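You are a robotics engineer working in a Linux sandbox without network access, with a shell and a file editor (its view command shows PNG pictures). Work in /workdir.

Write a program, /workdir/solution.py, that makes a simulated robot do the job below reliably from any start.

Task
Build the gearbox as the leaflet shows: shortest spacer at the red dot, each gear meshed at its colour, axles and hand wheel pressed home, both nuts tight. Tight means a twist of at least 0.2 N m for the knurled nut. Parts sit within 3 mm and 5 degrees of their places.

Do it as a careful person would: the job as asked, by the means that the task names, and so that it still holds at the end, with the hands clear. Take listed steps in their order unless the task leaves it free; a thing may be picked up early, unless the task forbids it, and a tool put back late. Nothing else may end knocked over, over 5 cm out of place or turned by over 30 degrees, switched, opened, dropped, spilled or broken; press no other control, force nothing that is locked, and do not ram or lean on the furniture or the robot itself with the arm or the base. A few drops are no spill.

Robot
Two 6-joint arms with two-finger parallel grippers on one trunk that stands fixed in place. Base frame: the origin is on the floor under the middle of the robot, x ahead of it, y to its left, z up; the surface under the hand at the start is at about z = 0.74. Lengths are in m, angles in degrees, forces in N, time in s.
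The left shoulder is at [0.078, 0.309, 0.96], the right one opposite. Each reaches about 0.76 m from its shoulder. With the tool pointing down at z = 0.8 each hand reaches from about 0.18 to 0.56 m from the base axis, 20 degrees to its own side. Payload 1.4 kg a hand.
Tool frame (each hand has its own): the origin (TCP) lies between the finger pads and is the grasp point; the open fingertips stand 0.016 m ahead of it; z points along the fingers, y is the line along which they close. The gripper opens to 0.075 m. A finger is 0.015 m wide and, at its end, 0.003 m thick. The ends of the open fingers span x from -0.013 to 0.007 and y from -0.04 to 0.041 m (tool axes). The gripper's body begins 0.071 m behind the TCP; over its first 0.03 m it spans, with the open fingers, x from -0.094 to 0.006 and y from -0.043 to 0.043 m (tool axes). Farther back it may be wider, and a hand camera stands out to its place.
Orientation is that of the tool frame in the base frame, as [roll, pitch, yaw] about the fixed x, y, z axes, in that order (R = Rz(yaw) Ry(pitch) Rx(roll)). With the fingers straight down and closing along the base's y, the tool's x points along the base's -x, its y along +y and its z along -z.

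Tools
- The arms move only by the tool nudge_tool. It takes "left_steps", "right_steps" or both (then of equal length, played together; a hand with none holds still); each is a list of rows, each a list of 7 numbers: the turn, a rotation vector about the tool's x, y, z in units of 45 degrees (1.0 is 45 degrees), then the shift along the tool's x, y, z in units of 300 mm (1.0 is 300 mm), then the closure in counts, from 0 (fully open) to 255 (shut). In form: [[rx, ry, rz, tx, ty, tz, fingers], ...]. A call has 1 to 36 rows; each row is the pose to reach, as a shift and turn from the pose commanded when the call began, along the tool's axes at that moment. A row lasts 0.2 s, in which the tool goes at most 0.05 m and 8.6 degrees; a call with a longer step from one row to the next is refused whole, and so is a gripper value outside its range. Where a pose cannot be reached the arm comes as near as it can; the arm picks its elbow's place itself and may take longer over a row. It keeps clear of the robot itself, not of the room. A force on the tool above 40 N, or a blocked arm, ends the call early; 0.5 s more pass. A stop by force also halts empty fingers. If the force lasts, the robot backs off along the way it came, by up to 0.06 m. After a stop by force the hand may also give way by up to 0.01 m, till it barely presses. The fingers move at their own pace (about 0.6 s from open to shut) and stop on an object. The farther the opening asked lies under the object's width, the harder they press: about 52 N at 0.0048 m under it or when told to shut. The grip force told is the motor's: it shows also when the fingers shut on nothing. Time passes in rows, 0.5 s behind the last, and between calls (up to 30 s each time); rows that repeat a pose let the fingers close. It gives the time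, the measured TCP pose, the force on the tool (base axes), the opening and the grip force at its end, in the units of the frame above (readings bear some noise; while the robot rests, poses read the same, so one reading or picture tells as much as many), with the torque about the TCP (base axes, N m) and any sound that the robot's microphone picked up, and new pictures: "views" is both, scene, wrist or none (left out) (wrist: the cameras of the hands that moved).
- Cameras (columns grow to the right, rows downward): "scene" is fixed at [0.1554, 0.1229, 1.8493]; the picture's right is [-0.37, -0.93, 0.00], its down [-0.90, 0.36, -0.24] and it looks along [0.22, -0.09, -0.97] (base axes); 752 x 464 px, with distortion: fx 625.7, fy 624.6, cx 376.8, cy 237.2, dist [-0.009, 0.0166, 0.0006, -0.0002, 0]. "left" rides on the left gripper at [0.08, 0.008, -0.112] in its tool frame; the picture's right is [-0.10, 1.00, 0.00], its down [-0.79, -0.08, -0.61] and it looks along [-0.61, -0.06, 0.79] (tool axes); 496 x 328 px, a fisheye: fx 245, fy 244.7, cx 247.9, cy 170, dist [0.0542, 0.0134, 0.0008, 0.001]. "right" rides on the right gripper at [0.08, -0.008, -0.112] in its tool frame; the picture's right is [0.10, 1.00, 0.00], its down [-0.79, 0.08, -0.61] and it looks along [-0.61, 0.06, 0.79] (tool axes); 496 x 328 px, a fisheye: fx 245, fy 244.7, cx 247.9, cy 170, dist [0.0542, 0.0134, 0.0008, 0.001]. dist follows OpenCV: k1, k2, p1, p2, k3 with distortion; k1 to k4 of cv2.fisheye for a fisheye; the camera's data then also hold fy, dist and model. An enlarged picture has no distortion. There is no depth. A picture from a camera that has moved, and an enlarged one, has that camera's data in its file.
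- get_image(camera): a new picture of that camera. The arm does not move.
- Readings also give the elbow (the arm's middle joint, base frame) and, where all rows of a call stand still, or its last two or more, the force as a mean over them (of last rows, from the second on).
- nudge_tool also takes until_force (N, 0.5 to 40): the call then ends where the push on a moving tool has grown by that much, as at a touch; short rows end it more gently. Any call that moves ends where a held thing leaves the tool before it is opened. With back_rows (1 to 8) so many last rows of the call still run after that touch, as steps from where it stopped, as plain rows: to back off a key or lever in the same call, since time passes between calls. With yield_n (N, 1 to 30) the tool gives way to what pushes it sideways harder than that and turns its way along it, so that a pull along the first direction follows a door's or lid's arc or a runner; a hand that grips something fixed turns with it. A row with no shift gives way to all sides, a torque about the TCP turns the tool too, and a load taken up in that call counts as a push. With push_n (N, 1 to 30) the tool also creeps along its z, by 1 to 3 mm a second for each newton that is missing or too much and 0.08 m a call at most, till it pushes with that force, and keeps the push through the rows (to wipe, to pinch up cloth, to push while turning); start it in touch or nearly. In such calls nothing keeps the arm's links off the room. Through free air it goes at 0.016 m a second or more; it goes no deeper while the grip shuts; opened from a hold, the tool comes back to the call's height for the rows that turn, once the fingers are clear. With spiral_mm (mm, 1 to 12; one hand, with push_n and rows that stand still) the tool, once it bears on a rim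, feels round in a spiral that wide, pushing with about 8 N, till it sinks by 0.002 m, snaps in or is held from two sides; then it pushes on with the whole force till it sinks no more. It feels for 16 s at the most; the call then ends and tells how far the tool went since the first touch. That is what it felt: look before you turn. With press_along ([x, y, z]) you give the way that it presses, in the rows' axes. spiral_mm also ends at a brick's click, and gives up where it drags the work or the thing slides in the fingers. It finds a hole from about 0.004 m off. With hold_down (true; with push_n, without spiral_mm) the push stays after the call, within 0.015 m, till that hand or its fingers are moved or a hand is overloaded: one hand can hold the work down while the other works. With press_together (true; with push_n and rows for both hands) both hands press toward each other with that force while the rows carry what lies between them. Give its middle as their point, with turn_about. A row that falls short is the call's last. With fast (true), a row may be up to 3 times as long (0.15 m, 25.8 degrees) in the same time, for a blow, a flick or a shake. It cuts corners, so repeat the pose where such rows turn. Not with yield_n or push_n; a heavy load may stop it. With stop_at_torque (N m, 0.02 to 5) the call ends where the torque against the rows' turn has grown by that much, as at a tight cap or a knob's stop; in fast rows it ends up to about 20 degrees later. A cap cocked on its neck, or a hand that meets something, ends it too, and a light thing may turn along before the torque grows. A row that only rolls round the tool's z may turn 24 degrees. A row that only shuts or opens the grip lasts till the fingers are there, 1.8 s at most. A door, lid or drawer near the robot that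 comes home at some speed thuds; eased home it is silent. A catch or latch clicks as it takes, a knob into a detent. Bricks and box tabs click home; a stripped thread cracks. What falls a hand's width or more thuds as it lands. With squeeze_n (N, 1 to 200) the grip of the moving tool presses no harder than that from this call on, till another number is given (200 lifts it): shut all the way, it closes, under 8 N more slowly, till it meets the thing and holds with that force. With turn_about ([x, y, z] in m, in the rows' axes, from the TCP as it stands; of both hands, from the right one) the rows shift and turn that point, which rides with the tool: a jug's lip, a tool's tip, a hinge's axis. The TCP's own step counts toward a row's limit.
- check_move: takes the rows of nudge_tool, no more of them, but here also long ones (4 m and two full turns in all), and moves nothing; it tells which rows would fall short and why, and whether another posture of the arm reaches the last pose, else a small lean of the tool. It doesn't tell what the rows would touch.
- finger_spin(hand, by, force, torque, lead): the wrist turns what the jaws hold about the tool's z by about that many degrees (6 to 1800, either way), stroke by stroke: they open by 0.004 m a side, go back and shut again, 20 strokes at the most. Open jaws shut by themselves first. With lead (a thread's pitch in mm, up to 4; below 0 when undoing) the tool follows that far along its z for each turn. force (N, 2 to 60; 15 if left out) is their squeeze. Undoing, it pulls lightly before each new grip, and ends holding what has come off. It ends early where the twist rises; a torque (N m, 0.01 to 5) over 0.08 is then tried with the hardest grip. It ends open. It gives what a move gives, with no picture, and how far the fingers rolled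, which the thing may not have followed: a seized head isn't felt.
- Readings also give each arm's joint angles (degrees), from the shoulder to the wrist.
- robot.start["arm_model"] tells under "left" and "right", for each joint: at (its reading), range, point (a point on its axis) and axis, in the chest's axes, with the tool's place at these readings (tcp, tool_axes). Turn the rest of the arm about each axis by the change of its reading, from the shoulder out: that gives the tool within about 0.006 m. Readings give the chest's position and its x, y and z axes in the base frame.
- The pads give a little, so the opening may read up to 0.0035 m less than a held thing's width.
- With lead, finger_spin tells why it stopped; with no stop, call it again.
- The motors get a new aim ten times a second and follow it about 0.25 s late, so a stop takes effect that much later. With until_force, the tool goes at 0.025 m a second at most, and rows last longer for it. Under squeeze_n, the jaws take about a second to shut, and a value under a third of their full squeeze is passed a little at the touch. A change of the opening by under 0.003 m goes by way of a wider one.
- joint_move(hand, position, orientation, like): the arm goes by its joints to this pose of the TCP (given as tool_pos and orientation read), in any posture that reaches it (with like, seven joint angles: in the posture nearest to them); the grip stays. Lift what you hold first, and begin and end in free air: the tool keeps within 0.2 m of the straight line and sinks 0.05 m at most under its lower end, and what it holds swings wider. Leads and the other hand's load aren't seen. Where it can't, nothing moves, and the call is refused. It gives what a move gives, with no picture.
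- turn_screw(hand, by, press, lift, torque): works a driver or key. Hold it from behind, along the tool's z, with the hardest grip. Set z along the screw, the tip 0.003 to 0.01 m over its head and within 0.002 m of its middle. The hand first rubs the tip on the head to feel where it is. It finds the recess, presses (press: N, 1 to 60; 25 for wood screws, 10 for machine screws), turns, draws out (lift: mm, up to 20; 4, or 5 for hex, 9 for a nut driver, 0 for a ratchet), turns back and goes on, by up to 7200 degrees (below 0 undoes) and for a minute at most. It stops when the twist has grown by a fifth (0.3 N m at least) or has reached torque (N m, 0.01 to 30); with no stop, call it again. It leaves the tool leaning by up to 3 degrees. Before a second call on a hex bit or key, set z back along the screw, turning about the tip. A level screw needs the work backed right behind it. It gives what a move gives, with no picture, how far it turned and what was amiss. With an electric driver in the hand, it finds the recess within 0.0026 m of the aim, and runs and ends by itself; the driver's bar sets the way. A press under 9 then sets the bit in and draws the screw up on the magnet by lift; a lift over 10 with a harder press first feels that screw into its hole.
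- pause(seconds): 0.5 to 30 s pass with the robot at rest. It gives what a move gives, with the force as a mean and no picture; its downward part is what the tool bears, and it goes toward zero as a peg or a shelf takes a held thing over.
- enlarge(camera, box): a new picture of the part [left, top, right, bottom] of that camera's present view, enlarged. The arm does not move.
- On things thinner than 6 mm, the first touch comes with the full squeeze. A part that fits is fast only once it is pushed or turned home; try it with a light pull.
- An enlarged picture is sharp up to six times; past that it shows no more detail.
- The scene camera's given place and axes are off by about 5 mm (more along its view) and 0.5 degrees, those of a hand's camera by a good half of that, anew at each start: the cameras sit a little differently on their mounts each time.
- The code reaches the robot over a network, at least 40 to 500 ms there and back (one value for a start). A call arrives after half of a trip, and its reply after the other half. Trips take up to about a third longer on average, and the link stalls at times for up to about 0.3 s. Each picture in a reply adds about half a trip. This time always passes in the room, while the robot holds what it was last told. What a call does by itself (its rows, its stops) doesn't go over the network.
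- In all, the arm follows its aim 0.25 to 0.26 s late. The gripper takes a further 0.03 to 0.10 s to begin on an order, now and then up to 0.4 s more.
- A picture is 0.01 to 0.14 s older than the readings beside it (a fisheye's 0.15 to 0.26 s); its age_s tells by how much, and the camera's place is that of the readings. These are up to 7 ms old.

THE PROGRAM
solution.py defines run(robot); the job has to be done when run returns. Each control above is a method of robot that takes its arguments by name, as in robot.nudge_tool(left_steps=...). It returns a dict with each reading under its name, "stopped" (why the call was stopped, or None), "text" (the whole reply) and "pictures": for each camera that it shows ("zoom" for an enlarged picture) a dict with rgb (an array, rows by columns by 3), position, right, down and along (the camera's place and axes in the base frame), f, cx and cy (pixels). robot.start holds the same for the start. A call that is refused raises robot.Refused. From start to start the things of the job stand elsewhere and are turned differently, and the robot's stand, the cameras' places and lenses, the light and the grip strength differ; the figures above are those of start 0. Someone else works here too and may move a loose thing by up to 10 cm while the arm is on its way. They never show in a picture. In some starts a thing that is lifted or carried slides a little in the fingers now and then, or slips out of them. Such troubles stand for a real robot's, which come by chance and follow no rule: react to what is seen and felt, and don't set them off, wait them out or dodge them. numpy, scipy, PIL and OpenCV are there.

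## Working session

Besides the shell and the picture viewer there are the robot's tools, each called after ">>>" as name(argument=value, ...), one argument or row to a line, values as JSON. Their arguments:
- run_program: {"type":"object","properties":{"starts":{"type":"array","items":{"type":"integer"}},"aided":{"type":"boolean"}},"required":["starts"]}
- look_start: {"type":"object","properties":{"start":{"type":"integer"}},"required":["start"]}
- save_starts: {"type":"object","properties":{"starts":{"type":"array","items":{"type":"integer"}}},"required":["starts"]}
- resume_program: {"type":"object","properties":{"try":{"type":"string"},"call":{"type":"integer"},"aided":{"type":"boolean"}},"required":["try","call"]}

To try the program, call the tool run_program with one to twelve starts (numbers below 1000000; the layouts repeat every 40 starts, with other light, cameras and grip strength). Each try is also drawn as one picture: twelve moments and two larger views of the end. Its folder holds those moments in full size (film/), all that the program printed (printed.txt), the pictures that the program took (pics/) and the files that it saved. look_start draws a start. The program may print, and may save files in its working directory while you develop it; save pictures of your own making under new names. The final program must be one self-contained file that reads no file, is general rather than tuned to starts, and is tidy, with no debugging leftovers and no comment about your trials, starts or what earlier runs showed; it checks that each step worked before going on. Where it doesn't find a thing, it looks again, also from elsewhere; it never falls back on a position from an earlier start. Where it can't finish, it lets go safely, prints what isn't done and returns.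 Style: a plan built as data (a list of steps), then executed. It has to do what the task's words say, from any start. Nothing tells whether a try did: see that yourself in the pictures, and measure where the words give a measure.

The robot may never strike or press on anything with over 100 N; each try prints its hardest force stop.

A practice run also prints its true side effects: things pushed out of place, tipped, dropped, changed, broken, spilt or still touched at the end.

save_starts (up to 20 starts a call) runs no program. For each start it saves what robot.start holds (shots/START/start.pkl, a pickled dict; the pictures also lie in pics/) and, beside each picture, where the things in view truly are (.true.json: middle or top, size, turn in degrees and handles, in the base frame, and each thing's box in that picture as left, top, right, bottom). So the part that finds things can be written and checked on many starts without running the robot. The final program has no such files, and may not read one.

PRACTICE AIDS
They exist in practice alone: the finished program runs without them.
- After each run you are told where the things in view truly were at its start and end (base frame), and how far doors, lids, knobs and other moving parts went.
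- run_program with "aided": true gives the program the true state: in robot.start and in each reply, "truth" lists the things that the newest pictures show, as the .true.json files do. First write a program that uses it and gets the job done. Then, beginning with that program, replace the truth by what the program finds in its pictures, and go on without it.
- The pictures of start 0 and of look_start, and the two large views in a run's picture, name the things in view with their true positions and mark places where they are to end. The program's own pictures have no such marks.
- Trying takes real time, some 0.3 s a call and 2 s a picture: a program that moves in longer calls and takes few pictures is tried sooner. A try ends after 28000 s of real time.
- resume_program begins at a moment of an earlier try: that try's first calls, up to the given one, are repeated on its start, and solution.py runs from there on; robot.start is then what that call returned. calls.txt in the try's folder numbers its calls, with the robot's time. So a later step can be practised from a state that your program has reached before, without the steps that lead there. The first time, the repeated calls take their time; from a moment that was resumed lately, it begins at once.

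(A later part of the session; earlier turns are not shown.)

View /workdir/runs/028_start7/v001.jpg

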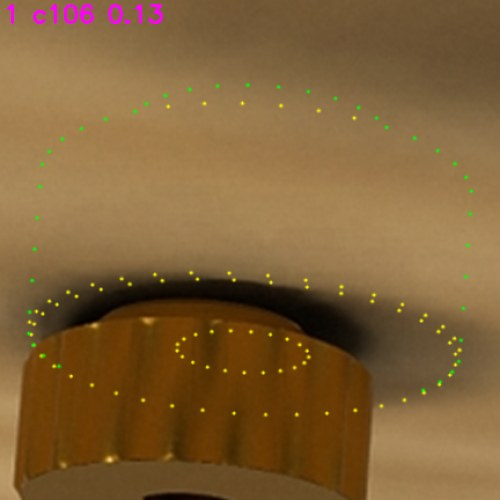

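```bash
cd /workdir && cat src/10_base.py src/20_arm.py
```

```text
"""Builds the gearbox with two arms, guided by the hand cameras.

The arms are first calibrated against the base plate, then the bench is surveyed, and the steps
of PLAN are carried out one by one, each checked in pictures before the next begins.
Lengths are in mm, angles in radians, and poses are 4 x 4 matrices in the robot's base frame.
"""
import functools
import itertools
from collections import namedtuple

import cv2
import numpy as np
from scipy.optimize import linear_sum_assignment
from scipy.spatial import ConvexHull
from scipy.spatial.transform import Rotation

DEG = np.pi / 180
TABLE = 740.0                   # heights of the bench top and of a tray's floor
TRAY = 744.0
PLATE = 22.0                    # thickness of the base plate
AXLE_X = (-60.45, -20.15, 20.15, 60.45)     # along the plate, from the red dot to the orange one
STUD_X = (-108.0, 108.0)
STUD_TOP = 82.0                 # heights over the plate
AXLE_TOP = 72.0
HUB_TOP = 82.0
THREAD = 6.4                    # how far a nut has to be screwed down, at one mm a turn
UP = np.array([0.0, 0.0, 1.0])


class Trouble(Exception):
    """A step did not work out as it should."""


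# ---------------------------------------------------------------- geometry

def rot(vector):
    return cv2.Rodrigues(np.asarray(vector, float))[0]


def rotvec(matrix):
    return Rotation.from_matrix(matrix[:3, :3]).as_rotvec()


def pose(place=(0, 0, 0), turn=None):
    result = np.eye(4)
    result[:3, 3] = place
    if turn is not None:
        result[:3, :3] = turn
    return result


def upright(x, y, z, yaw=0.0):
    return pose((x, y, z), rot(yaw * UP))


def twist(six):
    """The pose made of a shift (first three numbers) and a rotation vector (last three)."""
    return pose(six[:3], rot(six[3:]))


def untwist(matrix):
    return np.r_[matrix[:3, 3], rotvec(matrix)]


def inv(matrix):
    return pose(-matrix[:3, :3].T @ matrix[:3, 3], matrix[:3, :3].T)


def carry(matrix, points):
    return np.asarray(points, float) @ matrix[:3, :3].T + matrix[:3, 3]


def carry_spread(matrix, covariance):
    """The covariance of a small shift and turn, told in the frame that this pose is given in."""
    turn, lever = np.kron(np.eye(2), matrix[:3, :3]), np.eye(6)
    lever[:3, 3:] = np.cross(np.eye(3), matrix[:3, 3])
    return lever @ turn @ covariance @ (lever @ turn).T


def raised(matrix, height):
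    return pose(height * UP) @ matrix


def turned(matrix, vector, about):
    """The pose turned by a rotation vector about a point, both given in the base frame."""
    return pose(about, rot(vector)) @ pose(-np.asarray(about)) @ matrix


def yaw_of(matrix):
    return np.arctan2(matrix[1, 0], matrix[0, 0])


def tilt_of(matrix):
    return np.arccos(np.clip(matrix[2, 2], -1, 1))


def wrap(angle, period=2 * np.pi):
    return (angle + period / 2) % period - period / 2


def norm(vectors):
    return np.linalg.norm(vectors, axis=-1)


def unit(vectors):
    return vectors / (norm(vectors)[..., None] + 1e-12)


def radial(angles):
    angles = np.asarray(angles, float)
    return np.stack([np.cos(angles), np.sin(angles), np.zeros_like(angles)], -1)


def span(reach, step):
    count = int(round(reach / step))
    return step * np.arange(-count, count + 1)


def grid(*axes):
    return np.stack(np.meshgrid(*axes, indexing="ij"), -1).reshape(-1, len(axes)).astype(float)


def square(reach, step):
    return grid(span(reach, step), span(reach, step), (0,))


class Solid:
    """A convex body, for telling what hides or touches what."""

    def __init__(self, corners):
        self.corners = np.asarray(corners, float)
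        planes = np.unique(ConvexHull(self.corners).equations.round(6), axis=0)
        self.normals, self.offsets = planes[:, :3], planes[:, 3]

    def skin(self, step):
        """Points all over its surface."""
        points = []
        for face in self.corners[ConvexHull(self.corners).simplices]:
            shares = np.linspace(0, 1, 2 + int(2 * norm(np.ptp(face, axis=0)) / step))
            shares = grid(shares, shares)
            points.append(face[0] + shares[shares.sum(1) < 1.001] @ (face[1:] - face[0]))
        points = np.vstack(points)
        _, some = np.unique(np.round(points / step), axis=0, return_index=True)
        return np.vstack([self.corners, points[some]])

    def blocks(self, eye, points, beyond=-0.8):
        """Whether the line of sight to each point, lengthened by `beyond`, meets the body."""
        rays = points - eye
        length = norm(rays)
        rate = (rays / length[:, None]) @ self.normals.T
        cross = -(self.normals @ eye + self.offsets) / np.where(rate == 0, 1e-12, rate)
        enter = np.where(rate < 0, cross, 0).max(1)
        leave = np.where(rate < 0, np.inf, cross).min(1)
        return enter < np.minimum(leave, length + beyond)


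def block(xs, ys, zs):
    return Solid(grid(xs, ys, zs))


def drum(radius, low, high, x=0.0):
    ring = radius * radial(np.arange(16) * np.pi / 8)
    return Solid(np.vstack([ring + (x, 0, low), ring + (x, 0, high)]))


# ---------------------------------------------------------------- the arms

# The arm with its upper arm upright and its forearm level, from the foot of the first joint.
JOINT_POINTS = np.array([[0, 0, 0], [20, 0, 40.9], [20, 0, 304.9], [265, 0, 364.9],
                         [265, 0, 290.9], [265, 0, 290.9]])
JOINT_AXES = np.array([[0, 0, 1], [0, 1, 0], [0, 1, 0], [0, 1, 0], [1, 0, 0], [0, 0, 1]], float)
JOINT_RANGE = DEG * np.array([[-120, 120], [-60, 118], [-48, 85], [-178, -2], [-88, 88],
                              [-118, 118]])
TOOL_DOWN = np.diag([-1.0, 1.0, -1.0])
TOOL_AT_ZERO = pose((221, 0, 124.6), TOOL_DOWN)
LINK_MASS = np.array([0.1, 1.2, 0.9, 0.45, 0.35, 0.7])
LINK_MIDDLE = np.array([[20, 0, 41], [20, 0, 173], [142, 0, 335], [285, 0, 328], [265, 0, 256],
                        [265, 0, 225]])
FULL_OPEN = 75.0
FINGERTIP = 14.5                # how far the fingers stand ahead of the tool's origin

# What an arm's readings leave out, each with its usual value and its spread: joint offsets, sag
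# for each N m, the camera's shift and turn on its mount, and the shift and turn of the whole arm.
ERROR_MEAN = np.r_[np.zeros(6), DEG * np.array([0.045, 0.06, 0.45, 1.1]), np.zeros(9),
                   DEG * np.array([0, -0.8, 0])]
ERROR_SPREAD = np.r_[DEG * np.array([0.7, 1, 1, 4, 4, 4]), DEG * np.array([0.02, 0.06, 0.2, 0.5]),
                     [3, 3, 3], [0.3 * DEG] * 3, [12, 12, 8], DEG * np.array([0.2, 0.5, 0.1])]
MOUNT_ERROR = slice(10, 16)
RESTING = np.diag([1.3] * 3 + [0.4 * DEG] * 3) ** 2     # how a tool comes to rest off its command


def link_poses(angles, foot):
    links, link = [], pose(foot)
    for angle, point, axis in zip(angles, JOINT_POINTS, JOINT_AXES):
        turn = rot(angle * axis)
        link = link @ pose(point - turn @ point, turn)
        links.append(link)
    return np.array(links)


def forward(angles, foot):
    return link_poses(angles, foot)[-1] @ TOOL_AT_ZERO


def inverse(tool, foot):
    """The joint angles for a tool pose; out of reach, the elbow comes out straight."""
    wrist = carry(tool, (-44, 0, -166.3)) - foot
    swing = np.arctan2(wrist[1], wrist[0])
    local = rot(-swing * UP) @ tool[:3, :3] @ TOOL_DOWN
    pitch = np.arctan2(local[0, 2], local[2, 2])
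    out = np.hypot(wrist[0], wrist[1]) + 74 * np.sin(pitch) - 20
    high = wrist[2] + 74 * np.cos(pitch) - 40.9
    upper, fore = 264.0, np.hypot(245, 60)
    bend = np.arccos(np.clip((out ** 2 + high ** 2 - upper ** 2 - fore ** 2) / (2 * upper * fore),
                             -1, 1))
    shoulder = np.arctan2(out, high) - np.arctan2(fore * np.sin(bend), upper + fore * np.cos(bend))
    elbow = bend - np.arctan2(245, 60)
    return np.array([swing, shoulder, elbow, pitch - shoulder - elbow,
                     -np.arcsin(np.clip(local[1, 2], -1, 1)), np.arctan2(local[1, 0], local[1, 1])])


def joint_room(angles):
    return np.minimum(angles - JOINT_RANGE[:, 0], JOINT_RANGE[:, 1] - angles).min()


def gravity_torques(links):
    turns, places = links[:, :3, :3], links[:, :3, 3]
    middles, points, axes = (np.einsum("nij,nj->ni", turns, v)
                             for v in (LINK_MIDDLE, JOINT_POINTS, JOINT_AXES))
    lever = np.cumsum((LINK_MASS[:, None] * (middles + places))[::-1], 0)[::-1] \
        - np.cumsum(LINK_MASS[::-1])[::-1, None] * (points + places)
    return 9.81e-3 * (lever[:, 0] * axes[:, 1] - lever[:, 1] * axes[:, 0])


def true_tool(read, foot, error):
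    """Where the tool really is when it is read at this pose."""
    angles = inverse(read, foot)
    links = link_poses(angles, foot)
    bent = angles + error[:6] + np.r_[0, error[6:10], 0] * gravity_torques(links)
    return pose(foot) @ twist(error[16:]) @ link_poses(bent, np.zeros(3))[-1] @ inv(links[-1]) @ read


def tool_turn(yaw, lean=0.0):
    """Fingers down, the camera facing toward `yaw`, the fingertips leant that way by `lean`."""
    return rot(yaw * UP) @ TOOL_DOWN @ rot((0, -lean, 0))


def finger(side, *levels):
    """A piece of a finger, from (z, back edge, inner face, outer face) at each level."""
    return Solid([(x, side * y, z) for z, back, inner, outer in levels
                  for x in (back, 5.7) for y in (inner, outer)])


FINGER_LEVELS = ((FINGERTIP, -5.3, 0, 2.8), (-14.5, -31.3, 0.3, 8), (-44, -60, 2, 21),
                 (-50, -94, 0, 25), (-68, -94, 0, 28))
FINGERS = {side: [finger(side, *FINGER_LEVELS[i:i + 2]) for i in range(4)] for side in (-1, 1)}
HAND_BODY = [block((-94, 7), (-52, 52), (-62, -86)), drum(31, -200, -86, x=-44),
             block((-90, -44), (-20, 20), (-115, -86))]
CAMERA_STALK = block((-15, 94), (-21, 21), (-126, -98))
WRIST_MOTOR = block((235, 365), (-35, 35), (258, 400))
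HAND_CORNERS = np.vstack([solid.corners for solid in HAND_BODY + [CAMERA_STALK]])
DECK_FRONT, DECK_TOP = 166.0, 866.0     # the robot's body, on which the arms stand


def hand_solids(tool, width):
    solids = [(tool, solid) for solid in HAND_BODY]
    for side, pieces in FINGERS.items():
        at = tool @ pose((0, side * width / 2, 0))
        solids += [(at, piece) for piece in pieces]
    return solids


class Hand:
    """One arm with its gripper and camera. Its poses are true ones unless named `read`."""

    def __init__(self, robot, name):
        self.robot, self.name = robot, name
        model, start = robot.start["arm_model"][name], robot.start
        self.side = np.sign(model["point"][0][1])
        chest = 1000 * np.round(start["chest position"], 3)
        self.foot = chest + 1000 * np.array(model["point"][0])
        self.lens = start["pictures"][name]
        self.error = ERROR_MEAN.copy()
        self.white = np.ones(3)         # the colour in which its camera shows white
        self.heard = ""
        self.note(start)
        self.read = pose(chest + 1000 * np.array(model["tcp"]),
                         rot(rotvec(np.array(model["tool_axes"]).T)))
        self.read_mount = inv(self.read) @ camera_pose(self.lens)
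        self.aim = self.read            # the pose last commanded, as it would be read
        self.doubt = np.zeros((6, 6))   # its covariance: after a stop it is only roughly known
        self.opening = FULL_OPEN        # the opening last commanded
        self.holds = None               # the part in the fingers, and its pose in the tool's frame
        self.grip = None

    def call(self, control, **arguments):
        try:
            return getattr(self.robot, control)(**arguments)
        except self.robot.Refused as refusal:
            raise Trouble(f"the robot refused a call ({refusal})") from refusal

    def note(self, reply):
        self.reply = reply
        self.heard += " ".join(line for line in reply["text"].splitlines() if "heard" in line)
        self.read = pose(1000 * np.array(reply[self.name + "_tool_pos"]), Rotation.from_euler(
            "xyz", reply[self.name + "_orientation"], degrees=True).as_matrix())
        self.width = 1000 * reply[self.name + "_grip_width"]
        self.force = np.array(reply.get(self.name + "_mean force", reply[self.name + "_ft_force"]))
        return reply

    @property
    def tool(self):
        return true_tool(self.read, self.foot, self.error)

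    @property
    def mount(self):
        return self.read_mount @ twist(self.error[MOUNT_ERROR])

    def reading_for(self, tool):
        read = tool
        for _ in range(4):
            read = read @ inv(true_tool(read, self.foot, self.error)) @ tool
        return read

    def angles_for(self, tool):
        """Close to the joint angles that would be read with the tool at this pose."""
        mounted = inv(pose(self.foot) @ twist(self.error[16:])) @ tool
        sag = np.r_[0, self.error[6:10], 0] * (0, 10, 5, 0.3, 0, 0)
        return inverse(mounted, np.zeros(3)) - self.error[:6] - sag

    def room(self, tool):
        """How far the nearest joint stays from its end; none if the hand would meet the body."""
        angles = self.angles_for(tool)
        x, _, z = carry(forward(angles, self.foot), HAND_CORNERS).T
        return joint_room(angles) if ((x > DECK_FRONT) | (z > DECK_TOP)).all() else 0.0

    def bearing(self, point):
        return np.arctan2(point[1] - self.foot[1], point[0] - self.foot[0])

    def send(self, aims, opening=None, **options):
        """Plays commanded poses, one to a row. Gives why the arm was stopped, or None."""
        if opening is not None:
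            self.opening = float(np.clip(opening, 0, FULL_OPEN))
        closure = 255 * (1 - self.opening / FULL_OPEN)
        for first in range(0, len(aims), 36):
            chunk = aims[first:first + 36]
            steps = [untwist(inv(self.aim) @ aim) for aim in chunk]
            rows = [np.r_[s[3:] / (45 * DEG), s[:3] / 300, closure].tolist() for s in steps]
            reply = self.note(self.call("nudge_tool", **{self.name + "_steps": rows}, **options))
            self.aim, self.doubt = chunk[-1], carry_spread(inv(chunk[-1]) @ self.aim, self.doubt)
            if reply["stopped"] or "out of reach" in reply["text"]:
                self.aim, self.doubt = self.read, 9 * RESTING
            if reply["stopped"]:
                return reply["stopped"]
        return None

    def move(self, *tools, step=25.0, opening=None, **options):
        """Goes in straight lines through these poses, by `step` mm to a row at the most."""
        aims, last = [], self.aim
        for tool in tools:
            way = untwist(inv(last) @ self.reading_for(tool))
            count = 1 + int(max(norm(way[:3]) / step, norm(way[3:]) / min(7 * DEG, step * DEG)))
            aims += [last @ twist(way * (i + 1) / count) for i in range(count)]
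            last = aims[-1]
        return self.send(aims + aims[-1:] * (step > 5), opening, **options)

    def take_aim(self):
        """In free air, corrects what is known of the commanded pose by where the tool rests."""
        miss = untwist(inv(self.aim) @ self.read)
        if norm(miss[:3]) > 7:
            self.doubt = self.doubt + 9 * RESTING
        gain = self.doubt @ np.linalg.inv(self.doubt + RESTING)
        self.aim, self.doubt = self.aim @ twist(gain @ miss), self.doubt - gain @ self.doubt

    def fingers(self, opening, **options):
        self.send([self.aim], opening, **options)

    def look(self, points=None, margin=4.0):
        """A picture: the whole view, or enlarged round these points of the base frame."""
        if points is None:
            data = self.call("get_image", camera=self.name)["pictures"][self.name]
        else:
            pixels = lens_pixels(self.lens, carry(inv(self.tool @ self.mount), points))
            size = np.array(self.lens["rgb"].shape[1::-1])
            half = np.minimum(np.maximum(np.ptp(pixels, axis=0) / 2 + margin, 42), size / 2)
            middle = np.clip((pixels.min(0) + pixels.max(0)) / 2, half, size - half)
            box = [int(round(v)) for v in np.r_[middle - half, middle + half]]
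            data = self.call("enlarge", camera=self.name, box=box)["pictures"]["zoom"]
        self.read = camera_pose(data) @ inv(self.read_mount)
        if self.holds:
            self.holds.pose = self.tool @ self.grip
        return Picture(data, self)
```

```bash
cd /workdir && cat src/70_room.py src/75_hands.py
```

```text
# ---------------------------------------------------------------- keeping clear

FINGER_SKIN = np.vstack([solid.skin(step) for solid, step in zip(FINGERS[1], (2.5, 4, 5, 6))])
BODY_SKIN = np.vstack([solid.skin(6) for solid in HAND_BODY + [CAMERA_STALK]])
MOTOR_SKIN = WRIST_MOTOR.skin(20)
LIMB_RADIUS = 42.0
MARGINS = (1, 2, 4, 7, 12)


def hand_skin(tool, *widths):
    fingers = [(FINGER_SKIN + (0, width / 2, 0)) * (1, side, 1) for width in widths for side in (-1, 1)]
    return carry(tool, np.vstack(fingers + [BODY_SKIN]))


def arm_skin(hand, tool):
    links = pose(hand.foot) @ twist(hand.error[16:]) @ link_poses(hand.angles_for(tool), np.zeros(3))
    points = [carry(links[3], MOTOR_SKIN)]
    for i in (1, 2):
        line = carry(links[i], np.linspace(JOINT_POINTS[i], JOINT_POINTS[i + 1], 24))
        points += [line + LIMB_RADIUS * (np.sin(a) * links[i][:3, 1] - np.cos(a) * UP)
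                   for a in span(1.2, 0.3)]
    return np.vstack(points)


class Relief:
    """How high things stand on each square millimetre of the bench, widened by each margin."""

    CORNER, SIZE = np.array([140, -700]), np.array([760, 1450])

    def __init__(self, solids, least=TABLE):
        heights = np.zeros(self.SIZE, np.float32)
        for corners in sorted((carry(at, solid.corners) for at, solid in solids),
                              key=lambda corners: corners[:, 2].max()):
            cv2.fillConvexPoly(heights, cv2.convexHull(self.cells(corners)[:, ::-1]),
                               corners[:, 2].max())
        self.heights = np.zeros((*self.SIZE, len(MARGINS)), np.float32)
        for i, margin in enumerate(MARGINS):
            disc = cv2.getStructuringElement(cv2.MORPH_ELLIPSE, (2 * margin + 1,) * 2)
            self.heights[..., i] = cv2.dilate(np.maximum(heights, least), disc)

    def cells(self, points):
        return np.clip(np.round(points[:, :2] - self.CORNER), 0, self.SIZE - 1).astype(np.int32)

    def margin(self, points, low=None):
        """The widest margin by which the points stay clear, or 0. Points near the height `low`
        need it only to the sides."""
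        share = 1 if low is None else ramp(points[:, 2:], low + 8, low + 40)
        clear = points[:, 2:] - share * np.array(MARGINS) > self.heights[tuple(self.cells(points).T)]
        return max(clear.all(0) * MARGINS)


def travel(hand, goal, bench, **options):
    """Lifts the hand over all that is loose, swings it over to the goal, and lowers it there."""
    relief, start = Relief(bench.solids(hand.holds), TABLE + PLATE + STUD_TOP), hand.tool
    width = max(hand.width, options.get("opening", 0))
    load = np.zeros((0, 3)) if hand.holds is None else carry(
        hand.grip, np.vstack([solid.skin(4) for solid in hand.holds.shape.solids]))
    for height in np.arange(min(start[2, 3], goal[2, 3]), 1060, 8):
        ends = [in_reach(hand, raised(end, max(0, height - end[2, 3]))) for end in (start, goal)]
        path = [ends[0]] + joint_path(hand, *ends)
        if all(relief.margin(np.vstack([hand_skin(tool, width), arm_skin(hand, tool),
                                        carry(tool, load)])) == MARGINS[-1] for tool in path):
            if hand.move(*path, goal, **options):
                raise Trouble("the arm met something on its way")
            return hand.take_aim()
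    raise Trouble("there is no free way for the arm")


def in_reach(hand, tool):
    """The pose, with the tool leant outward by as much as the arm needs to reach it."""
    for lean in np.arange(0, 30, 2) * DEG:
        leant = turned(tool, lean * np.cross(radial(hand.bearing(tool[:3, 3])), UP), tool[:3, 3])
        if hand.room(leant) > 1.5 * DEG:
            return leant
    return tool


# ---------------------------------------------------------------- choosing a grip

PAD = np.array([-1.0, 0.0, 9.0])        # the point of the tool that a held part's axis runs through
GAP = 4.5                               # between a part and each open finger
LEANS = np.arange(0, 66, 5) * DEG
ALL_YAWS = np.arange(0, 360, 10) * DEG
DETOUR = 3.0                            # the cost of setting a part down on its way
MARGIN_COST = dict(zip((0,) + MARGINS, (np.inf, 6, 2.5, 0.8, 0.25, 0)))


def holding_pose(kind, at, yaw, lean):
    """Where the tool holds an upright part."""
    turn = tool_turn(yaw, lean)
    below = -((FINGERS[1][0].corners - PAD) @ turn[2]).min()
    return pose(at[:3, 3] + (kind.tips + below) * UP - turn @ PAD, turn)


def pose_cost(hand, kind, tool, rise, relief, gap=GAP):
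    room = min(hand.room(tool), hand.room(raised(tool, rise)))
    if room < 3 * DEG:
        return np.inf
    skin = np.vstack([hand_skin(tool, kind.width, kind.width + 2 * gap), arm_skin(hand, tool)])
    return MARGIN_COST[relief.margin(skin, skin[:, 2].min())] + ramp(room, 15 * DEG, 0) \
        + 0.1 * hand.angles_for(tool)[5] ** 2


def grip_yaws(part, at):
    """The ways the tool may face to hold the part at this pose."""
    if part.shape is BRIDGE:
        return yaw_of(at) + np.array([0, np.pi])
    if PINION_TEETH in getattr(part.shape, "teeth", ()):
        return yaw_of(at) + np.arange(15, 360, 30) * DEG
    return ALL_YAWS


def best_hold(hand, part, at, yaws, lean, rise, relief, gap=GAP):
    """The cost and the yaw of the best way to hold the part at this pose and lift it by `rise`."""
    return min((pose_cost(hand, part.kind, holding_pose(part.kind, at, yaw, lean), rise, relief, gap),
                yaw) for yaw in yaws)


# How a part is carried: the tool's lean and its yaws at both ends, how far over its end place the
# part is let go, and how much higher than usual it is held.
Route = namedtuple("Route", "cost hand part lean pick_yaw place_yaw drop high")
NO_ROUTE = Route(np.inf, *[None] * 7)


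def cheapest(routes):
    return min(routes, key=lambda route: route.cost, default=NO_ROUTE)


def pick_routes(hands, part, at, relief, highs=(0,)):
    """The ways to take up the part at this pose."""
    liked, yaws = 20 * DEG * (part.shape is AXLE), grip_yaws(part, at)
    for hand, lean, high, some in itertools.product(hands, LEANS, highs,
                                                    yaws[:, None] if part.shape is BRIDGE else [yaws]):
        cost, yaw = best_hold(hand, part, raised(at, high), some, lean, 30, relief)
        if cost < np.inf:
            yield Route(cost + abs(lean - liked) / (25 * DEG) + (high > 0), hand, part, lean, yaw,
                        None, 0, high)


def place_route(route, at, rise, relief, drops=(0,)):
    """The route, completed by the best way to lower its part to this pose from `rise` over it."""
    part, yaws, routes = route.part, ALL_YAWS, []
    if part.shape is BRIDGE:
        yaws = [yaw_of(at) + np.pi * round((route.pick_yaw - yaw_of(part.rest)) / np.pi)]
    for drop in drops:
        cost, yaw = best_hold(route.hand, part, raised(at, drop + route.high), yaws, route.lean,
                              rise - drop, relief, 2.5)
        routes.append(route._replace(cost=route.cost + cost + drop / 12, place_yaw=yaw, drop=drop))
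    return cheapest(routes)


def mount_route(route, step, bench, relief):
    """Where the fingers find no room, a plain tube may be let slide down the rest of its rod."""
    is_tube = step.action == "slide" and isinstance(route.part.shape, Round)
    return place_route(route, bench.base @ upright(step.x, 0, step.level),
                       step.entry + 10 - step.level, relief, (0, 8, 16, 24, 32) if is_tube else (0,))


def plan_route(hands, part, step, bench):
    """The cost and the route of the best way to the part's seat. Where no one grip serves well at
    both ends, the route leads to a free spot of the bench first, which is given as well."""
    relief = Relief(bench.solids(part))

    def onward(at):
        return cheapest(mount_route(route, step, bench, relief)
                        for route in pick_routes(hands, part, at, relief))
    direct = onward(part.pose)
    plans = [(direct.cost, direct, None)]
    if direct.cost > DETOUR + 2 and part.shape not in (AXLE, BRIDGE):
        top = part.shape.height - part.kind.tips - 5
        picks = sorted(pick_routes(hands, part, part.pose, relief, (0, top)), key=lambda r: r.cost)[:4]
        for spot in bench.free_spots(part)[:12]:
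            first = cheapest(place_route(route, spot, 30, relief) for route in picks)
            if first.cost < np.inf and len(plans) < 4:
                plans.append((first.cost + DETOUR + onward(spot).cost, first, spot))
    return min(plans, key=lambda plan: plan[0])


# ---------------------------------------------------------------- measuring from near by

LEVEL = np.eye(3)[:2]


def refine(picture, shape, at, start, spread, solids):
    for reaches in ((1.2, 0.8), (0.5, 0.35, 0.35)):
        if isinstance(shape, Gear):
            start = shape.phased(picture, start, solids)
            at = at @ upright(0, 0, 0, yaw_of(inv(at) @ start))
        found = fit([picture], shape, at, spread, reaches, solids, start, trust=0.2)
        start = found.pose
    return found


def locate(picture, shape, at, ways, spread, solids):
    """Fits a shape that may lie off this pose by as much as each of the vectors, either way."""
    step = max(0.5, norm(ways).max() / 25)
    shifts = grid(*[span(reach, step) for reach in norm(ways)]) @ unit(np.array(ways))
    slack = 3 if isinstance(shape, Gear) else step + 0.1
    scores = shift_scores([picture], shape, at, shifts, slack, solids) \
        - 0.005 * norm(shifts / spread[:3]) ** 2
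    fits = []
    for good_enough in [0.88] * 2 + [0.6] * 6:
        shift = shifts[scores.argmax()]
        scores[norm(shifts - shift) < 2] = -1
        fits.append(refine(picture, shape, at, pose(shift) @ at, spread, solids))
        if best_fit(fits).support > good_enough:
            break
    return best_fit(fits)


def viewpoint(hand, tool, points, bench):
    """A pose near this one from which the points and enough of the base plate's edges show."""
    solids, edges = bench.solids(hand.holds, *BASE.solids), BASE.fixed_edges
    sights = np.vstack([points, carry(bench.base, edges.points)])
    kinds = np.array([abs(edges.outward[:, 0]), edges.outward[:, 1], -edges.outward[:, 1]]) > 0.7
    best = (-np.inf, tool)
    for side, ahead in sorted(itertools.product(span(80, 10), (0, -25, 25)), key=norm):
        place = pose(side * tool[:3, 1] + ahead * np.cross(tool[:3, 1], UP)) @ tool
        if hand.room(place) < 2 * DEG:
            continue
        camera = place @ hand.mount
        pixels = lens_pixels(hand.lens, carry(inv(camera), sights))
        load = [(place @ hand.grip, solid) for solid in hand.holds.shape.solids] if hand.holds else []
        seen = ((pixels > (60, 25)) & (pixels < (436, 300))).all(1) & ~hidden(
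            camera[:3, 3], sights, solids + load + hand_solids(place, hand.width))
        merit = 2 * seen[:len(points)].mean() + np.minimum((kinds & seen[len(points):]).sum(1), 16).mean() / 16
        if merit > best[0] + 0.05:
            best = merit, place
        if merit == 3:
            break
    return best[1]


def see_base(hand, bench):
    """Finds the base plate within some millimetres of where it was seen last."""
    picture, solids = hand.look(carry(bench.base, BASE_FACE)), bench.solids(*BASE.solids)
    level = upright(*bench.base[:2, 3], TABLE + PLATE, yaw_of(bench.base))

    def fit_from(start):
        return best_fit(fit([picture], shape, level, (5, 5, 1, 0.3 * DEG, 0.3 * DEG, 3 * DEG),
                            (4, 2.5, 1.5, 0.8, 0.5), solids, start) for shape in BASE_LOOKS)
    found, shifts = fit_from(level), square(15, 1.5)
    if found.support < 0.8:
        starts = [best_shift([picture], BASE, level @ upright(0, 0, 0, yaw), shifts, 2, solids)[0]
                  for yaw in span(4.5, 1.5) * DEG]
        found = best_fit([found] + [each for each in map(fit_from, starts) if each.support > 0.85])
    if found.support < 0.5:
        raise Trouble("the base plate is not where it was")
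    bench.move_base(found.pose)


def follow_base(hand, bench):
    """Corrects the base plate's place by what little shows of it, after a short move of the arm."""
    picture, solids = hand.look(carry(bench.base, BASE_FACE)), bench.solids(*BASE.solids)
    found = best_fit(fit([picture], shape, bench.base, (1.2, 1.2, 0.5) + (0.1 * DEG,) * 3,
                         (2.5, 1.5, 0.8, 0.5), solids) for shape in BASE_LOOKS)
    if found.support > 0.7:
        bench.move_base(found.pose)


def see_loose(hand, part, bench, reach):
    """Finds a part that stands on the bench within `reach` of where it was seen last."""
    picture = hand.look(carry(part.pose, part.shape.corners), 6 + 1.5 * reach)
    spread = (reach, reach, 1, 0.004, 0.004, 0.1 * (part.shape is BRIDGE))
    found = best_fit(locate(picture, part.shape, upright(*part.pose[:2, 3], part.rest[2, 3], yaw),
                            np.diag([reach, reach, 2]), spread, bench.solids(part))
                     for yaw in yaw_of(part.pose) + np.pi * np.arange(1 + (part.shape is BRIDGE)))
    if found.support < 0.4:
        raise Trouble(f"the {part.name} is not where it was")
    part.pose = found.pose


def see_grip(hand, bench):
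    """Finds how the part sits in the fingers."""
    part = hand.holds
    picture = hand.look(carry(hand.tool @ hand.grip, part.shape.corners), 16)
    spread = (2, 2, 3, 0.02, 0.02, 0.02 * (part.shape is BRIDGE))
    fits = []
    for tilt in np.array([0, -3, 3, -6, 6, -10, 10]) * DEG:
        at = turned(part.pose, tilt * picture.tool[:3, 1], carry(picture.tool, PAD))
        fits.append(locate(picture, part.shape, at, [12 * UP, 2 * picture.tool[:3, 1]], spread,
                           bench.solids(part)))
        if fits[-1].support > 0.75:
            break
    found = best_fit(fits)
    if found.support < 0.4:
        raise Trouble(f"the {part.name} has slid in the fingers")
    hand.grip, part.pose = inv(picture.tool) @ found.pose, found.pose


def see_rod_top(hand, rod, part, bench):
    """How far the rod in which a mounted part ends stands off its place, as far as that shows."""
    top = rod.height * UP
    at = part.pose @ pose(part.shape.height * UP - top)
    picture = hand.look(carry(at, top + square(rod.radius, rod.radius)))
    found = locate(picture, rod, at, 3 * LEVEL, (1.5, 1.5, 0.4, 0.01, 0.01, 0), bench.solids(part))
    return (carry(found.pose, top) - carry(at, top)) * (1, 1, 0) * (found.support > 0.55)


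def see_seated(hand, step, bench):
    """Finds how high over its seat a mounted part stands, and how it is turned."""
    part, fits = bench.mounted(step), []
    top = part.shape.corners[::3] * (0.6, 0.6, 0) + (part.shape.height + 1) * UP
    for turn in np.array([0, 30, -60]) * DEG:
        near = raised(turned(hand.tool, turn * UP, hand.tool[:3, 3]), 25 * (turn > 0))
        near = in_reach(hand, near)
        if turn and hand.room(near) <= 0:
            continue
        hand.move(viewpoint(hand, near, carry(part.pose, top), bench))
        see_base(hand, bench)
        picture = hand.look(carry(part.pose, part.shape.corners), 20)
        fits.append(locate(picture, part.shape, part.pose, [14 * UP, 2 * picture.tool[:3, 1]],
                           (1, 1, 9, 0.015, 0.015, 0), bench.solids(part)))
        if fits[-1].support > 0.55:
            break
    found = best_fit(fits)
    if found.support < 0.4:
        if found.support < 0.2:
            part.seat = None
        raise Trouble(f"the {part.name} is not to be seen at its seat")
    seat = inv(bench.base) @ found.pose
    bench.seat(part, upright(step.x, 0, seat[2, 3], yaw_of(seat)))
    return seat[2, 3] - step.level
```

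```bash
cd /workdir && cat src/80_mount.py src/85_screw.py src/90_job.py
```

```text
# ---------------------------------------------------------------- picking and mounting

def grips(hand, part):
    """Whether the shut fingers stand as far apart as this part keeps them; their pads give a little."""
    return abs(hand.width + 1.5 - part.kind.width) < 3


def check_hold(hand):
    if not grips(hand, hand.holds):
        raise Trouble(f"the {hand.holds.name} is not in the fingers")


def take(route, bench):
    hand, part = route.hand, route.part
    hand.fingers(0)
    hand.holds, hand.grip = part, inv(hand.tool) @ part.pose
    hand.grip[1, 3] = 0
    check_hold(hand)


def hold(route, at, yaw):
    """Where the tool holds the route's part at this pose, facing as nearly as may be toward `yaw`."""
    yaws = grip_yaws(route.part, at)
    return holding_pose(route.part.kind, raised(at, route.high), yaws[np.abs(wrap(yaws - yaw)).argmin()],
                        route.lean)


def pick(route, bench):
    hand, part, kind = route.hand, route.part, route.part.kind

    def tool(height=0.0):
        return raised(hold(route, part.pose, route.pick_yaw), height)

    over = part.shape.height - kind.tips - route.high
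    travel(hand, tool(over + 20), bench, opening=kind.width + 20)
    see_loose(hand, part, bench, 14)
    hand.move(tool(over + 5), tool(), step=4, opening=kind.width + 2 * GAP)
    for allowed in (2.2, 2.2, 2.5, 3, 3.5):
        see_loose(hand, part, bench, 4)
        miss = tool()[:3, 3] - hand.tool[:3, 3]
        if norm(miss) < allowed:
            break
        hand.send([pose(0.7 * miss) @ hand.aim])
    else:
        raise Trouble(f"the fingers do not get round the {part.name}")
    part.rest = upright(*part.pose[:2, 3], part.rest[2, 3], yaw_of(part.pose))
    take(route, bench)
    hand.move(tool(30), step=5)
    check_hold(hand)


def set_down(route, at, yaw, bench):
    """Stands the part in the hand on the bench or on a tray."""
    hand, part, kind = route.hand, route.part, route.part.kind

    def tool(height):
        turn = yaw_of(tool_turn(yaw, route.lean) @ hand.grip[:3, :3])
        return upright(*at[:2, 3], at[2, 3] + height, turn) @ inv(hand.grip)

    travel(hand, tool(30), bench)
    check_hold(hand)
    see_grip(hand, bench)
    hand.move(tool(-2), step=2)
    part.pose = part.rest = tool(0) @ hand.grip
    hand.fingers(kind.width + 2 * GAP)
    hand.holds = None
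    hand.move(tool(part.shape.height - kind.tips + 8), step=4)


def draw_near(hand, part, bench):
    """Pulls a part that stands too far out for a grip nearer, with the shut fingers on its top."""
    bearing, relief = hand.bearing(part.pose[:3, 3]), Relief(bench.solids(part))
    out = radial(bearing)

    def tool(turn, height, drawn=0.0):
        tips = part.pose[:3, 3] + (part.shape.height + height) * UP + (4 - drawn) * out
        return pose(tips - FINGERTIP * turn[:, 2], turn)

    turns = (tool_turn(bearing, lean) @ rot(side * np.pi / 2 * UP)
             for lean in LEANS for side in (-1, 1))
    turn = next((turn for turn in turns if hand.room(tool(turn, 15)) > 6 * DEG
                 and all(relief.margin(hand_skin(tool(turn, 0, drawn), 0)) for drawn in (0, 25, 50))),
                None)
    if turn is None or part.shape.height > part.kind.width:
        raise Trouble(f"no hand gets at the {part.name}")
    travel(hand, tool(turn, 15), bench, opening=part.kind.width + 20)
    see_loose(hand, part, bench, 14)
    hand.fingers(0)
    hand.move(tool(turn, 8), tool(turn, 0), tool(turn, -9, 7), tool(turn, -9, 55), tool(turn, 0, 50),
              tool(turn, 20, 50), step=3)
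    part.pose = pose(-50 * out) @ part.pose


# Where a part is aimed in one attempt after the other: at its seat as seen, then round about it.
# The first number counts away from the arm's foot.
ASIDES = [(0, 0), (0, 0), (-1.3, 0), (0, 0), (-0.4, 1.2), (-0.4, -1.2), (1.2, 0), (0, 0), (-2.3, 0),
          (-1.2, 2), (-1.2, -2), (1.2, 2), (1.2, -2), (2.3, 0)]
WRIST = (-44, 0, -220)          # the point of the tool from which a blocked arm pushes


class Mounting:
    """Brings the part in a hand to its seat. Heights are counted from the seat."""

    def __init__(self, route, step, bench):
        self.route, self.step, self.bench = route, step, bench
        self.hand, self.part = route.hand, route.part
        self.entry = step.entry - step.level
        self.bores = grid(STUD_X if self.part.shape is BRIDGE else (0,), (0,), (0,))
        self.lag = np.zeros(3)          # how far a sinking tool stays beside its commanded place
        self.twist_lag = 0.0
        self.sway = np.zeros(3)         # how far the rod's top stands off its place
        self.aside = np.zeros(3)        # how far beside the seat the part is aimed
        self.turn = 0.0                 # the same for the teeth of a gear
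        self.hand.heard = ""

    @property
    def seat(self):
        """The pose that the part is to end in, turned as the hand will bring it."""
        step, base = self.step, self.bench.base
        held = tool_turn(self.route.place_yaw, self.route.lean) @ self.hand.grip[:3, :3]
        yaw = yaw_of(held) - yaw_of(base)
        if self.part.shape is BRIDGE:
            yaw = 0
        elif step.action == "mesh":
            driver = yaw_of(self.bench.mounted(PLAN[PLAN.index(step) - 1]).seat)
            meshed = self.turn - (PINION_TEETH.count * driver + np.pi) / WHEEL_TEETH.count
            yaw += wrap(meshed - yaw, 2 * np.pi / WHEEL_TEETH.count)
        return pose(self.sway) @ base @ upright(step.x, 0, step.level, yaw)

    @property
    def offset(self):
        """The part's pose as seen from its seat."""
        return inv(self.seat) @ self.hand.tool @ self.hand.grip

    @property
    def height(self):
        """Under load the arm bends, so that it is read deeper than it is."""
        return carry(self.offset, self.bores)[:, 2].max() + 0.15 * max(self.hand.force[2], 0)

    @property
    def astray(self):
        return norm((carry(self.offset, self.bores) - self.bores)[:, :2]).max() > 4

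    @property
    def slant(self):
        """Where a leant hand slips to when its part is held up; drawn back, it pushes straight."""
        return self.hand.tool[:3, :3] @ unit(self.hand.grip[:3, 3] - WRIST) * (1, 1, 0)

    def tool_at(self, height):
        part = pose(self.aside - self.lag) @ self.seat @ upright(0, 0, height, -self.twist_lag)
        return part @ inv(self.hand.grip)

    def go(self, height, step=2.0, back=0.0):
        self.hand.move(pose(-back * self.slant) @ self.tool_at(height), step=step)
        check_hold(self.hand)

    def see_sway(self):
        """Axles and the orange gear's hub have some play; the bridge also has the firm studs to meet."""
        step, bench = self.step, self.bench
        if step.entry == AXLE_TOP:
            axle = bench.mounted(step._replace(part="axle"))
            return see_rod_top(self.hand, AXLE, axle, bench)
        if self.part.shape in (HAND_WHEEL, BRIDGE):
            gear = bench.mounted(step._replace(part="orange gear", x=AXLE_X[3]))
            return see_rod_top(self.hand, HUB_ROD, gear, bench) / len(self.bores)
        return np.zeros(3)

    def approach(self):
        """Carries the part over its seat, by way of a place from which the seat shows."""
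        hand, bench, step = self.hand, self.bench, self.step
        height = (STUD_TOP + 14 if step.entry else 14) - step.level
        marks = np.vstack([bore + 6 * radial(np.arange(6)) for bore in self.bores])
        marks = carry(bench.base, marks + (step.x, 0, step.entry + 1))
        if step.entry:
            travel(hand, viewpoint(hand, self.tool_at(height), marks, bench), bench)
        elif norm(self.offset[:2, 3]) > 10:
            travel(hand, in_reach(hand, self.tool_at(height + STUD_TOP)), bench)
            see_base(hand, bench)
            self.go(height, step=15)
        check_hold(hand)
        see_grip(hand, bench)
        see_base(hand, bench)
        self.sway = self.see_sway()
        self.go(height, step=8)
        hand.take_aim()

    def hover(self, height):
        self.go(self.entry + height, back=0.8)
        miss = self.seat[:3, :3] @ self.offset[:3, 3] - self.aside + 0.8 * self.slant
        self.lag += 0.5 * miss * (1, 1, 0)
        self.twist_lag += 0.5 * yaw_of(self.offset)

    def enter(self):
        """Lowers the part onto its rod or into its hole, and tells whether it went on."""
        self.hover(8)
        follow_base(self.hand, self.bench)
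        self.hover(4)
        for depth, back in ((7, 0),) if self.part.shape is BRIDGE else ((5, 2), (10, 8)):
            self.go(self.entry - depth, back=back)
            if self.height < self.entry - 3:
                return "snap" in self.hand.heard or not self.astray
        return False

    def sink(self, to):
        """Lowers the part along its rod; where it catches, it is lifted and turned a little."""
        for _ in range(16):
            goal = max(self.height - 16, to - 1)
            self.go(goal, step=3)
            if self.height < to + 4.5:
                return True
            if self.height > goal + 5:
                self.go(min(self.height + 6, self.entry - 1), step=3)
                self.turn += 2 * np.pi / WHEEL_TEETH.count * 0.38
                self.go(self.height)
        return False

    def press(self):
        """Presses ever harder until the part snaps in, and once more to bring it right home."""
        hand = self.hand
        for beyond in (8, 11, 14, 17, 19):
            snapped = "snap" in hand.heard
            self.go(-beyond)
            if snapped or hand.force[2] > 30:
                break
        return "snap" in hand.heard or self.height < 3

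    def bring_home(self):
        if self.step.action == "press":
            return self.press()
        return self.sink(THREAD if self.step.action == "screw" else self.route.drop)

    def let_go(self):
        hand, part, step = self.hand, self.part, self.step
        height = self.height
        self.go(height, step=5)
        top = max(STUD_TOP - step.level, height + part.shape.height)
        away = self.tool_at(top - part.kind.tips + 12)
        seat = inv(self.bench.base) @ pose(-self.sway) @ self.seat
        self.bench.seat(part, raised(seat, THREAD * (step.action == "screw")))
        hand.fingers(part.kind.width + 5)
        hand.holds = None
        hand.move(away, step=8)
        hand.take_aim()

    def run(self):
        for aside in ASIDES:
            self.aside = rot(self.hand.bearing(self.seat[:3, 3]) * UP) @ (*aside, 0)
            self.approach()
            if self.enter() and self.bring_home():
                return self.let_go()
            self.go(self.entry + 14, step=4)
        raise Trouble(f"the {self.part.name} does not go on")


# ---------------------------------------------------------------- running a nut down

TWIST = 0.35                    # N m, well over what counts as tight


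def widest_stroke(hands, nut, seat, bench):
    """The hand, its lean and the yaws with which one grip turns the nut farthest clockwise."""
    relief, options = Relief(bench.solids(nut)), []
    for hand, lean in itertools.product(hands, LEANS):
        def free(yaw):
            return pose_cost(hand, nut.kind, holding_pose(nut.kind, seat, yaw, lean), 18, relief) < 2.2
        for is_free, yaws in itertools.groupby(hand.bearing(seat[:3, 3]) - span(80, 8) * DEG, free):
            yaws = np.array(list(yaws))
            if is_free:
                options.append((np.ptp(yaws) - abs(lean - 15 * DEG), hand, lean, yaws))
    if not options:
        raise Trouble("no hand can turn the nut")
    return max(options, key=lambda option: option[0])[1:]


class Screwing:
    """Turns a nut that stands on its stud, stroke by stroke, until it is tight."""

    def __init__(self, hands, step, bench):
        self.step, self.bench, self.nut = step, bench, bench.mounted(step)
        self.hand, self.lean, self.yaws = widest_stroke(
            hands, self.nut, bench.base @ upright(step.x, 0, step.level), bench)
        self.middle = self.yaws.mean()
        self.opening = self.nut.kind.width + 14

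    def hold(self, yaw, height=0.0):
        return holding_pose(self.nut.kind, raised(self.nut.pose, height), yaw, self.lean)

    @property
    def yaw(self):
        return self.middle + yaw_of(self.hand.tool @ inv(self.hold(self.middle)))

    def turn_to(self, yaw, height=0.0, **options):
        yaws = np.linspace(self.yaw, yaw, 2 + int(abs(yaw - self.yaw) / (6.5 * DEG)))[1:]
        return self.hand.move(*(self.hold(each, height) for each in yaws), **options)

    def follow_nut(self):
        """Corrects the place of the base plate, which may creep, by where the nut is seen."""
        nut, bench = self.nut, self.bench
        found = locate(self.hand.look(carry(nut.pose, NUT.corners), 14), NUT, nut.pose,
                       np.diag([5, 5, 2]), (4, 4, 1, 0.01, 0.01, 0), bench.solids(nut))
        if found.support > 0.5:
            bench.move_base(pose((found.pose - nut.pose)[:3, 3] * (1, 1, 0)) @ bench.base)

    def stroke(self):
        """Gives how far the nut was turned, and whether its twist stopped the hand."""
        hand, nut = self.hand, self.nut
        self.turn_to(self.yaws[0])
        hand.take_aim()
        hand.fingers(0)
        gripped, first = grips(hand, nut), self.yaw
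        stopped = gripped and self.turn_to(self.yaws[-1], -1, stop_at_torque=TWIST)
        angle = first - self.yaw
        hand.fingers(self.opening)
        if not gripped:
            raise Trouble("the nut is not in the fingers")
        self.bench.seat(nut, raised(nut.seat, max(-angle / (2 * np.pi), self.step.level - nut.seat[2, 3])))
        return angle, bool(stopped) and "torque" in stopped

    def run(self):
        hand, bench = self.hand, self.bench
        travel(hand, self.hold(self.middle, 22), bench, opening=self.opening)
        self.follow_nut()
        hand.move(self.hold(self.middle, 18), self.hold(self.middle), step=4)
        self.follow_nut()
        total, stops = 0.0, 0
        for number in range(1, 100):
            angle, stopped = self.stroke()
            total, stops = total + angle, (stops + 1) * stopped
            tight = stops > 1 and angle < 20 * DEG
            if tight or total > 2 * np.pi * (THREAD + 2):
                break
            if number % 5 == 0:
                self.turn_to(self.middle)
                self.follow_nut()
        self.turn_to(self.middle)
        hand.move(self.hold(self.middle, 26), step=8)
        if not tight:
            raise Trouble("the nut does not come tight")


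# ---------------------------------------------------------------- the job

class Job:
    def __init__(self, robot):
        self.hands = [Hand(robot, "left"), Hand(robot, "right")]
        self.hand = None                # the hand that is out over the bench
        self.route = None               # how the part in it was taken
        self.bench = None
        self.looks = 0

    def get_ready(self):
        """Calibrates both arms and finds everything on the bench."""
        calibration, pictures = Calibration(self.hands), []
        for hand in self.hands:
            swing(hand, home(hand))
        for hand in self.hands:
            pictures += calibrate(hand, calibration)
            measured = 0
            for picture in survey(hand):
                pictures.append(picture)
                measured += measured < 2 and measure_fingers(hand, calibration)
        calibration.weed()
        for picture in pictures:
            picture.place()
        self.bench = Bench(calibration.base)
        self.bench.take_stock(pictures, ())

    def use(self, hand):
        """Sends the hand that is out back home, unless it is the one that is wanted."""
        if self.hand not in (None, hand):
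            travel(self.hand, home(self.hand), self.bench)
        self.hand = hand

    def look_again(self):
        """Surveys the whole bench anew, each time from other places."""
        self.use(None)
        self.looks += 1
        aside = (0, -25, 20)[self.looks % 3]
        pictures = [picture for hand in self.hands for picture in survey(hand, aside)]
        self.bench.find_base(pictures)
        self.bench.take_stock(pictures, [hand.holds for hand in self.hands])

    def fetch(self, step):
        """Gets a part for this step into a hand that can bring it to its seat."""
        bench = self.bench
        parts = [part for part in bench.parts if part.name == step.part and part.seat is None]
        if not parts:
            raise Trouble(f"no {step.part} is to be seen")
        for _ in range(5):
            cost, route, spot = min((plan_route(self.hands, part, step, bench) for part in parts),
                                    key=lambda plan: plan[0])
            if cost == np.inf:
                self.use(min(self.hands, key=lambda hand: norm(hand.foot - parts[0].pose[:3, 3])))
                draw_near(self.hand, parts[0], bench)
                continue
            self.use(route.hand)
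            self.route = route
            pick(route, bench)
            if spot is None:
                return
            set_down(route, spot, route.place_yaw, bench)
        raise Trouble(f"no hand can bring the {step.part} to its seat")

    def mount(self, step):
        if not any(hand.holds for hand in self.hands):
            self.fetch(step)
        route, bench = self.route, self.bench
        self.use(route.hand)
        route = mount_route(route, step, bench, Relief(bench.solids(route.part)))
        if route.cost == np.inf:
            self.put_back()
            raise Trouble(f"the {step.part} cannot be brought to its seat as it is held")
        Mounting(route, step, bench).run()

    def put_back(self):
        self.use(self.route.hand)
        set_down(self.route, self.route.part.rest, self.route.pick_yaw, self.bench)

    def reseat(self, step):
        """Takes hold of a mounted part that stands too high, and brings it down."""
        bench, part = self.bench, self.bench.mounted(step)
        route = cheapest(pick_routes(self.hands, part, part.pose, Relief(bench.solids(part))))
        if route.cost == np.inf:
            raise Trouble(f"no hand gets at the {part.name}")
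        self.use(route.hand)
        self.route = route = route._replace(place_yaw=route.pick_yaw)
        travel(route.hand, raised(hold(route, part.pose, route.pick_yaw), 30), bench,
               opening=part.kind.width + 2 * GAP)
        see_base(route.hand, bench)
        route.hand.move(hold(route, part.pose, route.pick_yaw), step=4)
        take(route, bench)
        mounting = Mounting(route, step, bench)
        mounting.bring_home()
        mounting.let_go()

    def screw(self, step):
        screwing = Screwing(self.hands, step, self.bench)
        self.use(screwing.hand)
        screwing.run()

    def is_home(self, step):
        """Looks whether the step's part has gone all the way down."""
        if self.hand is None:
            hand, place = self.route.hand, carry(self.bench.base, (step.x, 0, STUD_TOP + 35))
            self.use(hand)
            travel(hand, in_reach(hand, pose(place, tool_turn(hand.bearing(place), 15 * DEG))),
                   self.bench, opening=FULL_OPEN)
        return see_seated(self.hand, step, self.bench) < 2.8

    def attempt(self, step):
        if not self.bench.mounted(step):
            self.mount(step)
        part, remedies = self.bench.mounted(step), [self.reseat] * 2
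        if step.action == "screw":
            self.is_home(step)
            self.screw(step)
            remedies = [self.screw]
        while not self.is_home(step):
            if not remedies:
                raise Trouble(f"the {step.part} stands too high")
            remedies.pop()(step)
        self.bench.seat(part, upright(step.x, 0, step.level, yaw_of(part.seat)))

    def free_hand(self):
        """After a mishap, opens fingers that have lost their part."""
        hand = self.hand
        if hand and hand.holds and not grips(hand, hand.holds):
            hand.holds = None
            hand.fingers(hand.width + 2 * GAP)

    def carry_out(self, step):
        for left in range(4, -1, -1):
            try:
                return self.attempt(step)
            except Trouble as trouble:
                self.free_hand()
                if not left:
                    raise
                print(f"Looking again, since {trouble}.")
                self.look_again()

    def leave(self):
        """Puts back what is still held, and takes the hands clear."""
        try:
            if any(hand.holds for hand in self.hands):
                self.put_back()
            self.use(None)
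        except Trouble as trouble:
            print(f"The hands are not clear, since {trouble}.")


def run(robot):
    job, left = Job(robot), list(PLAN)
    try:
        job.get_ready()
        while left:
            job.carry_out(left[0])
            left.pop(0)
    except (Trouble, robot.Refused) as trouble:
        print(f"Stopped, since {trouble}. Not done:", ", ".join(step.part for step in left))
    else:
        print("The gearbox is built.")
    job.leave()
```

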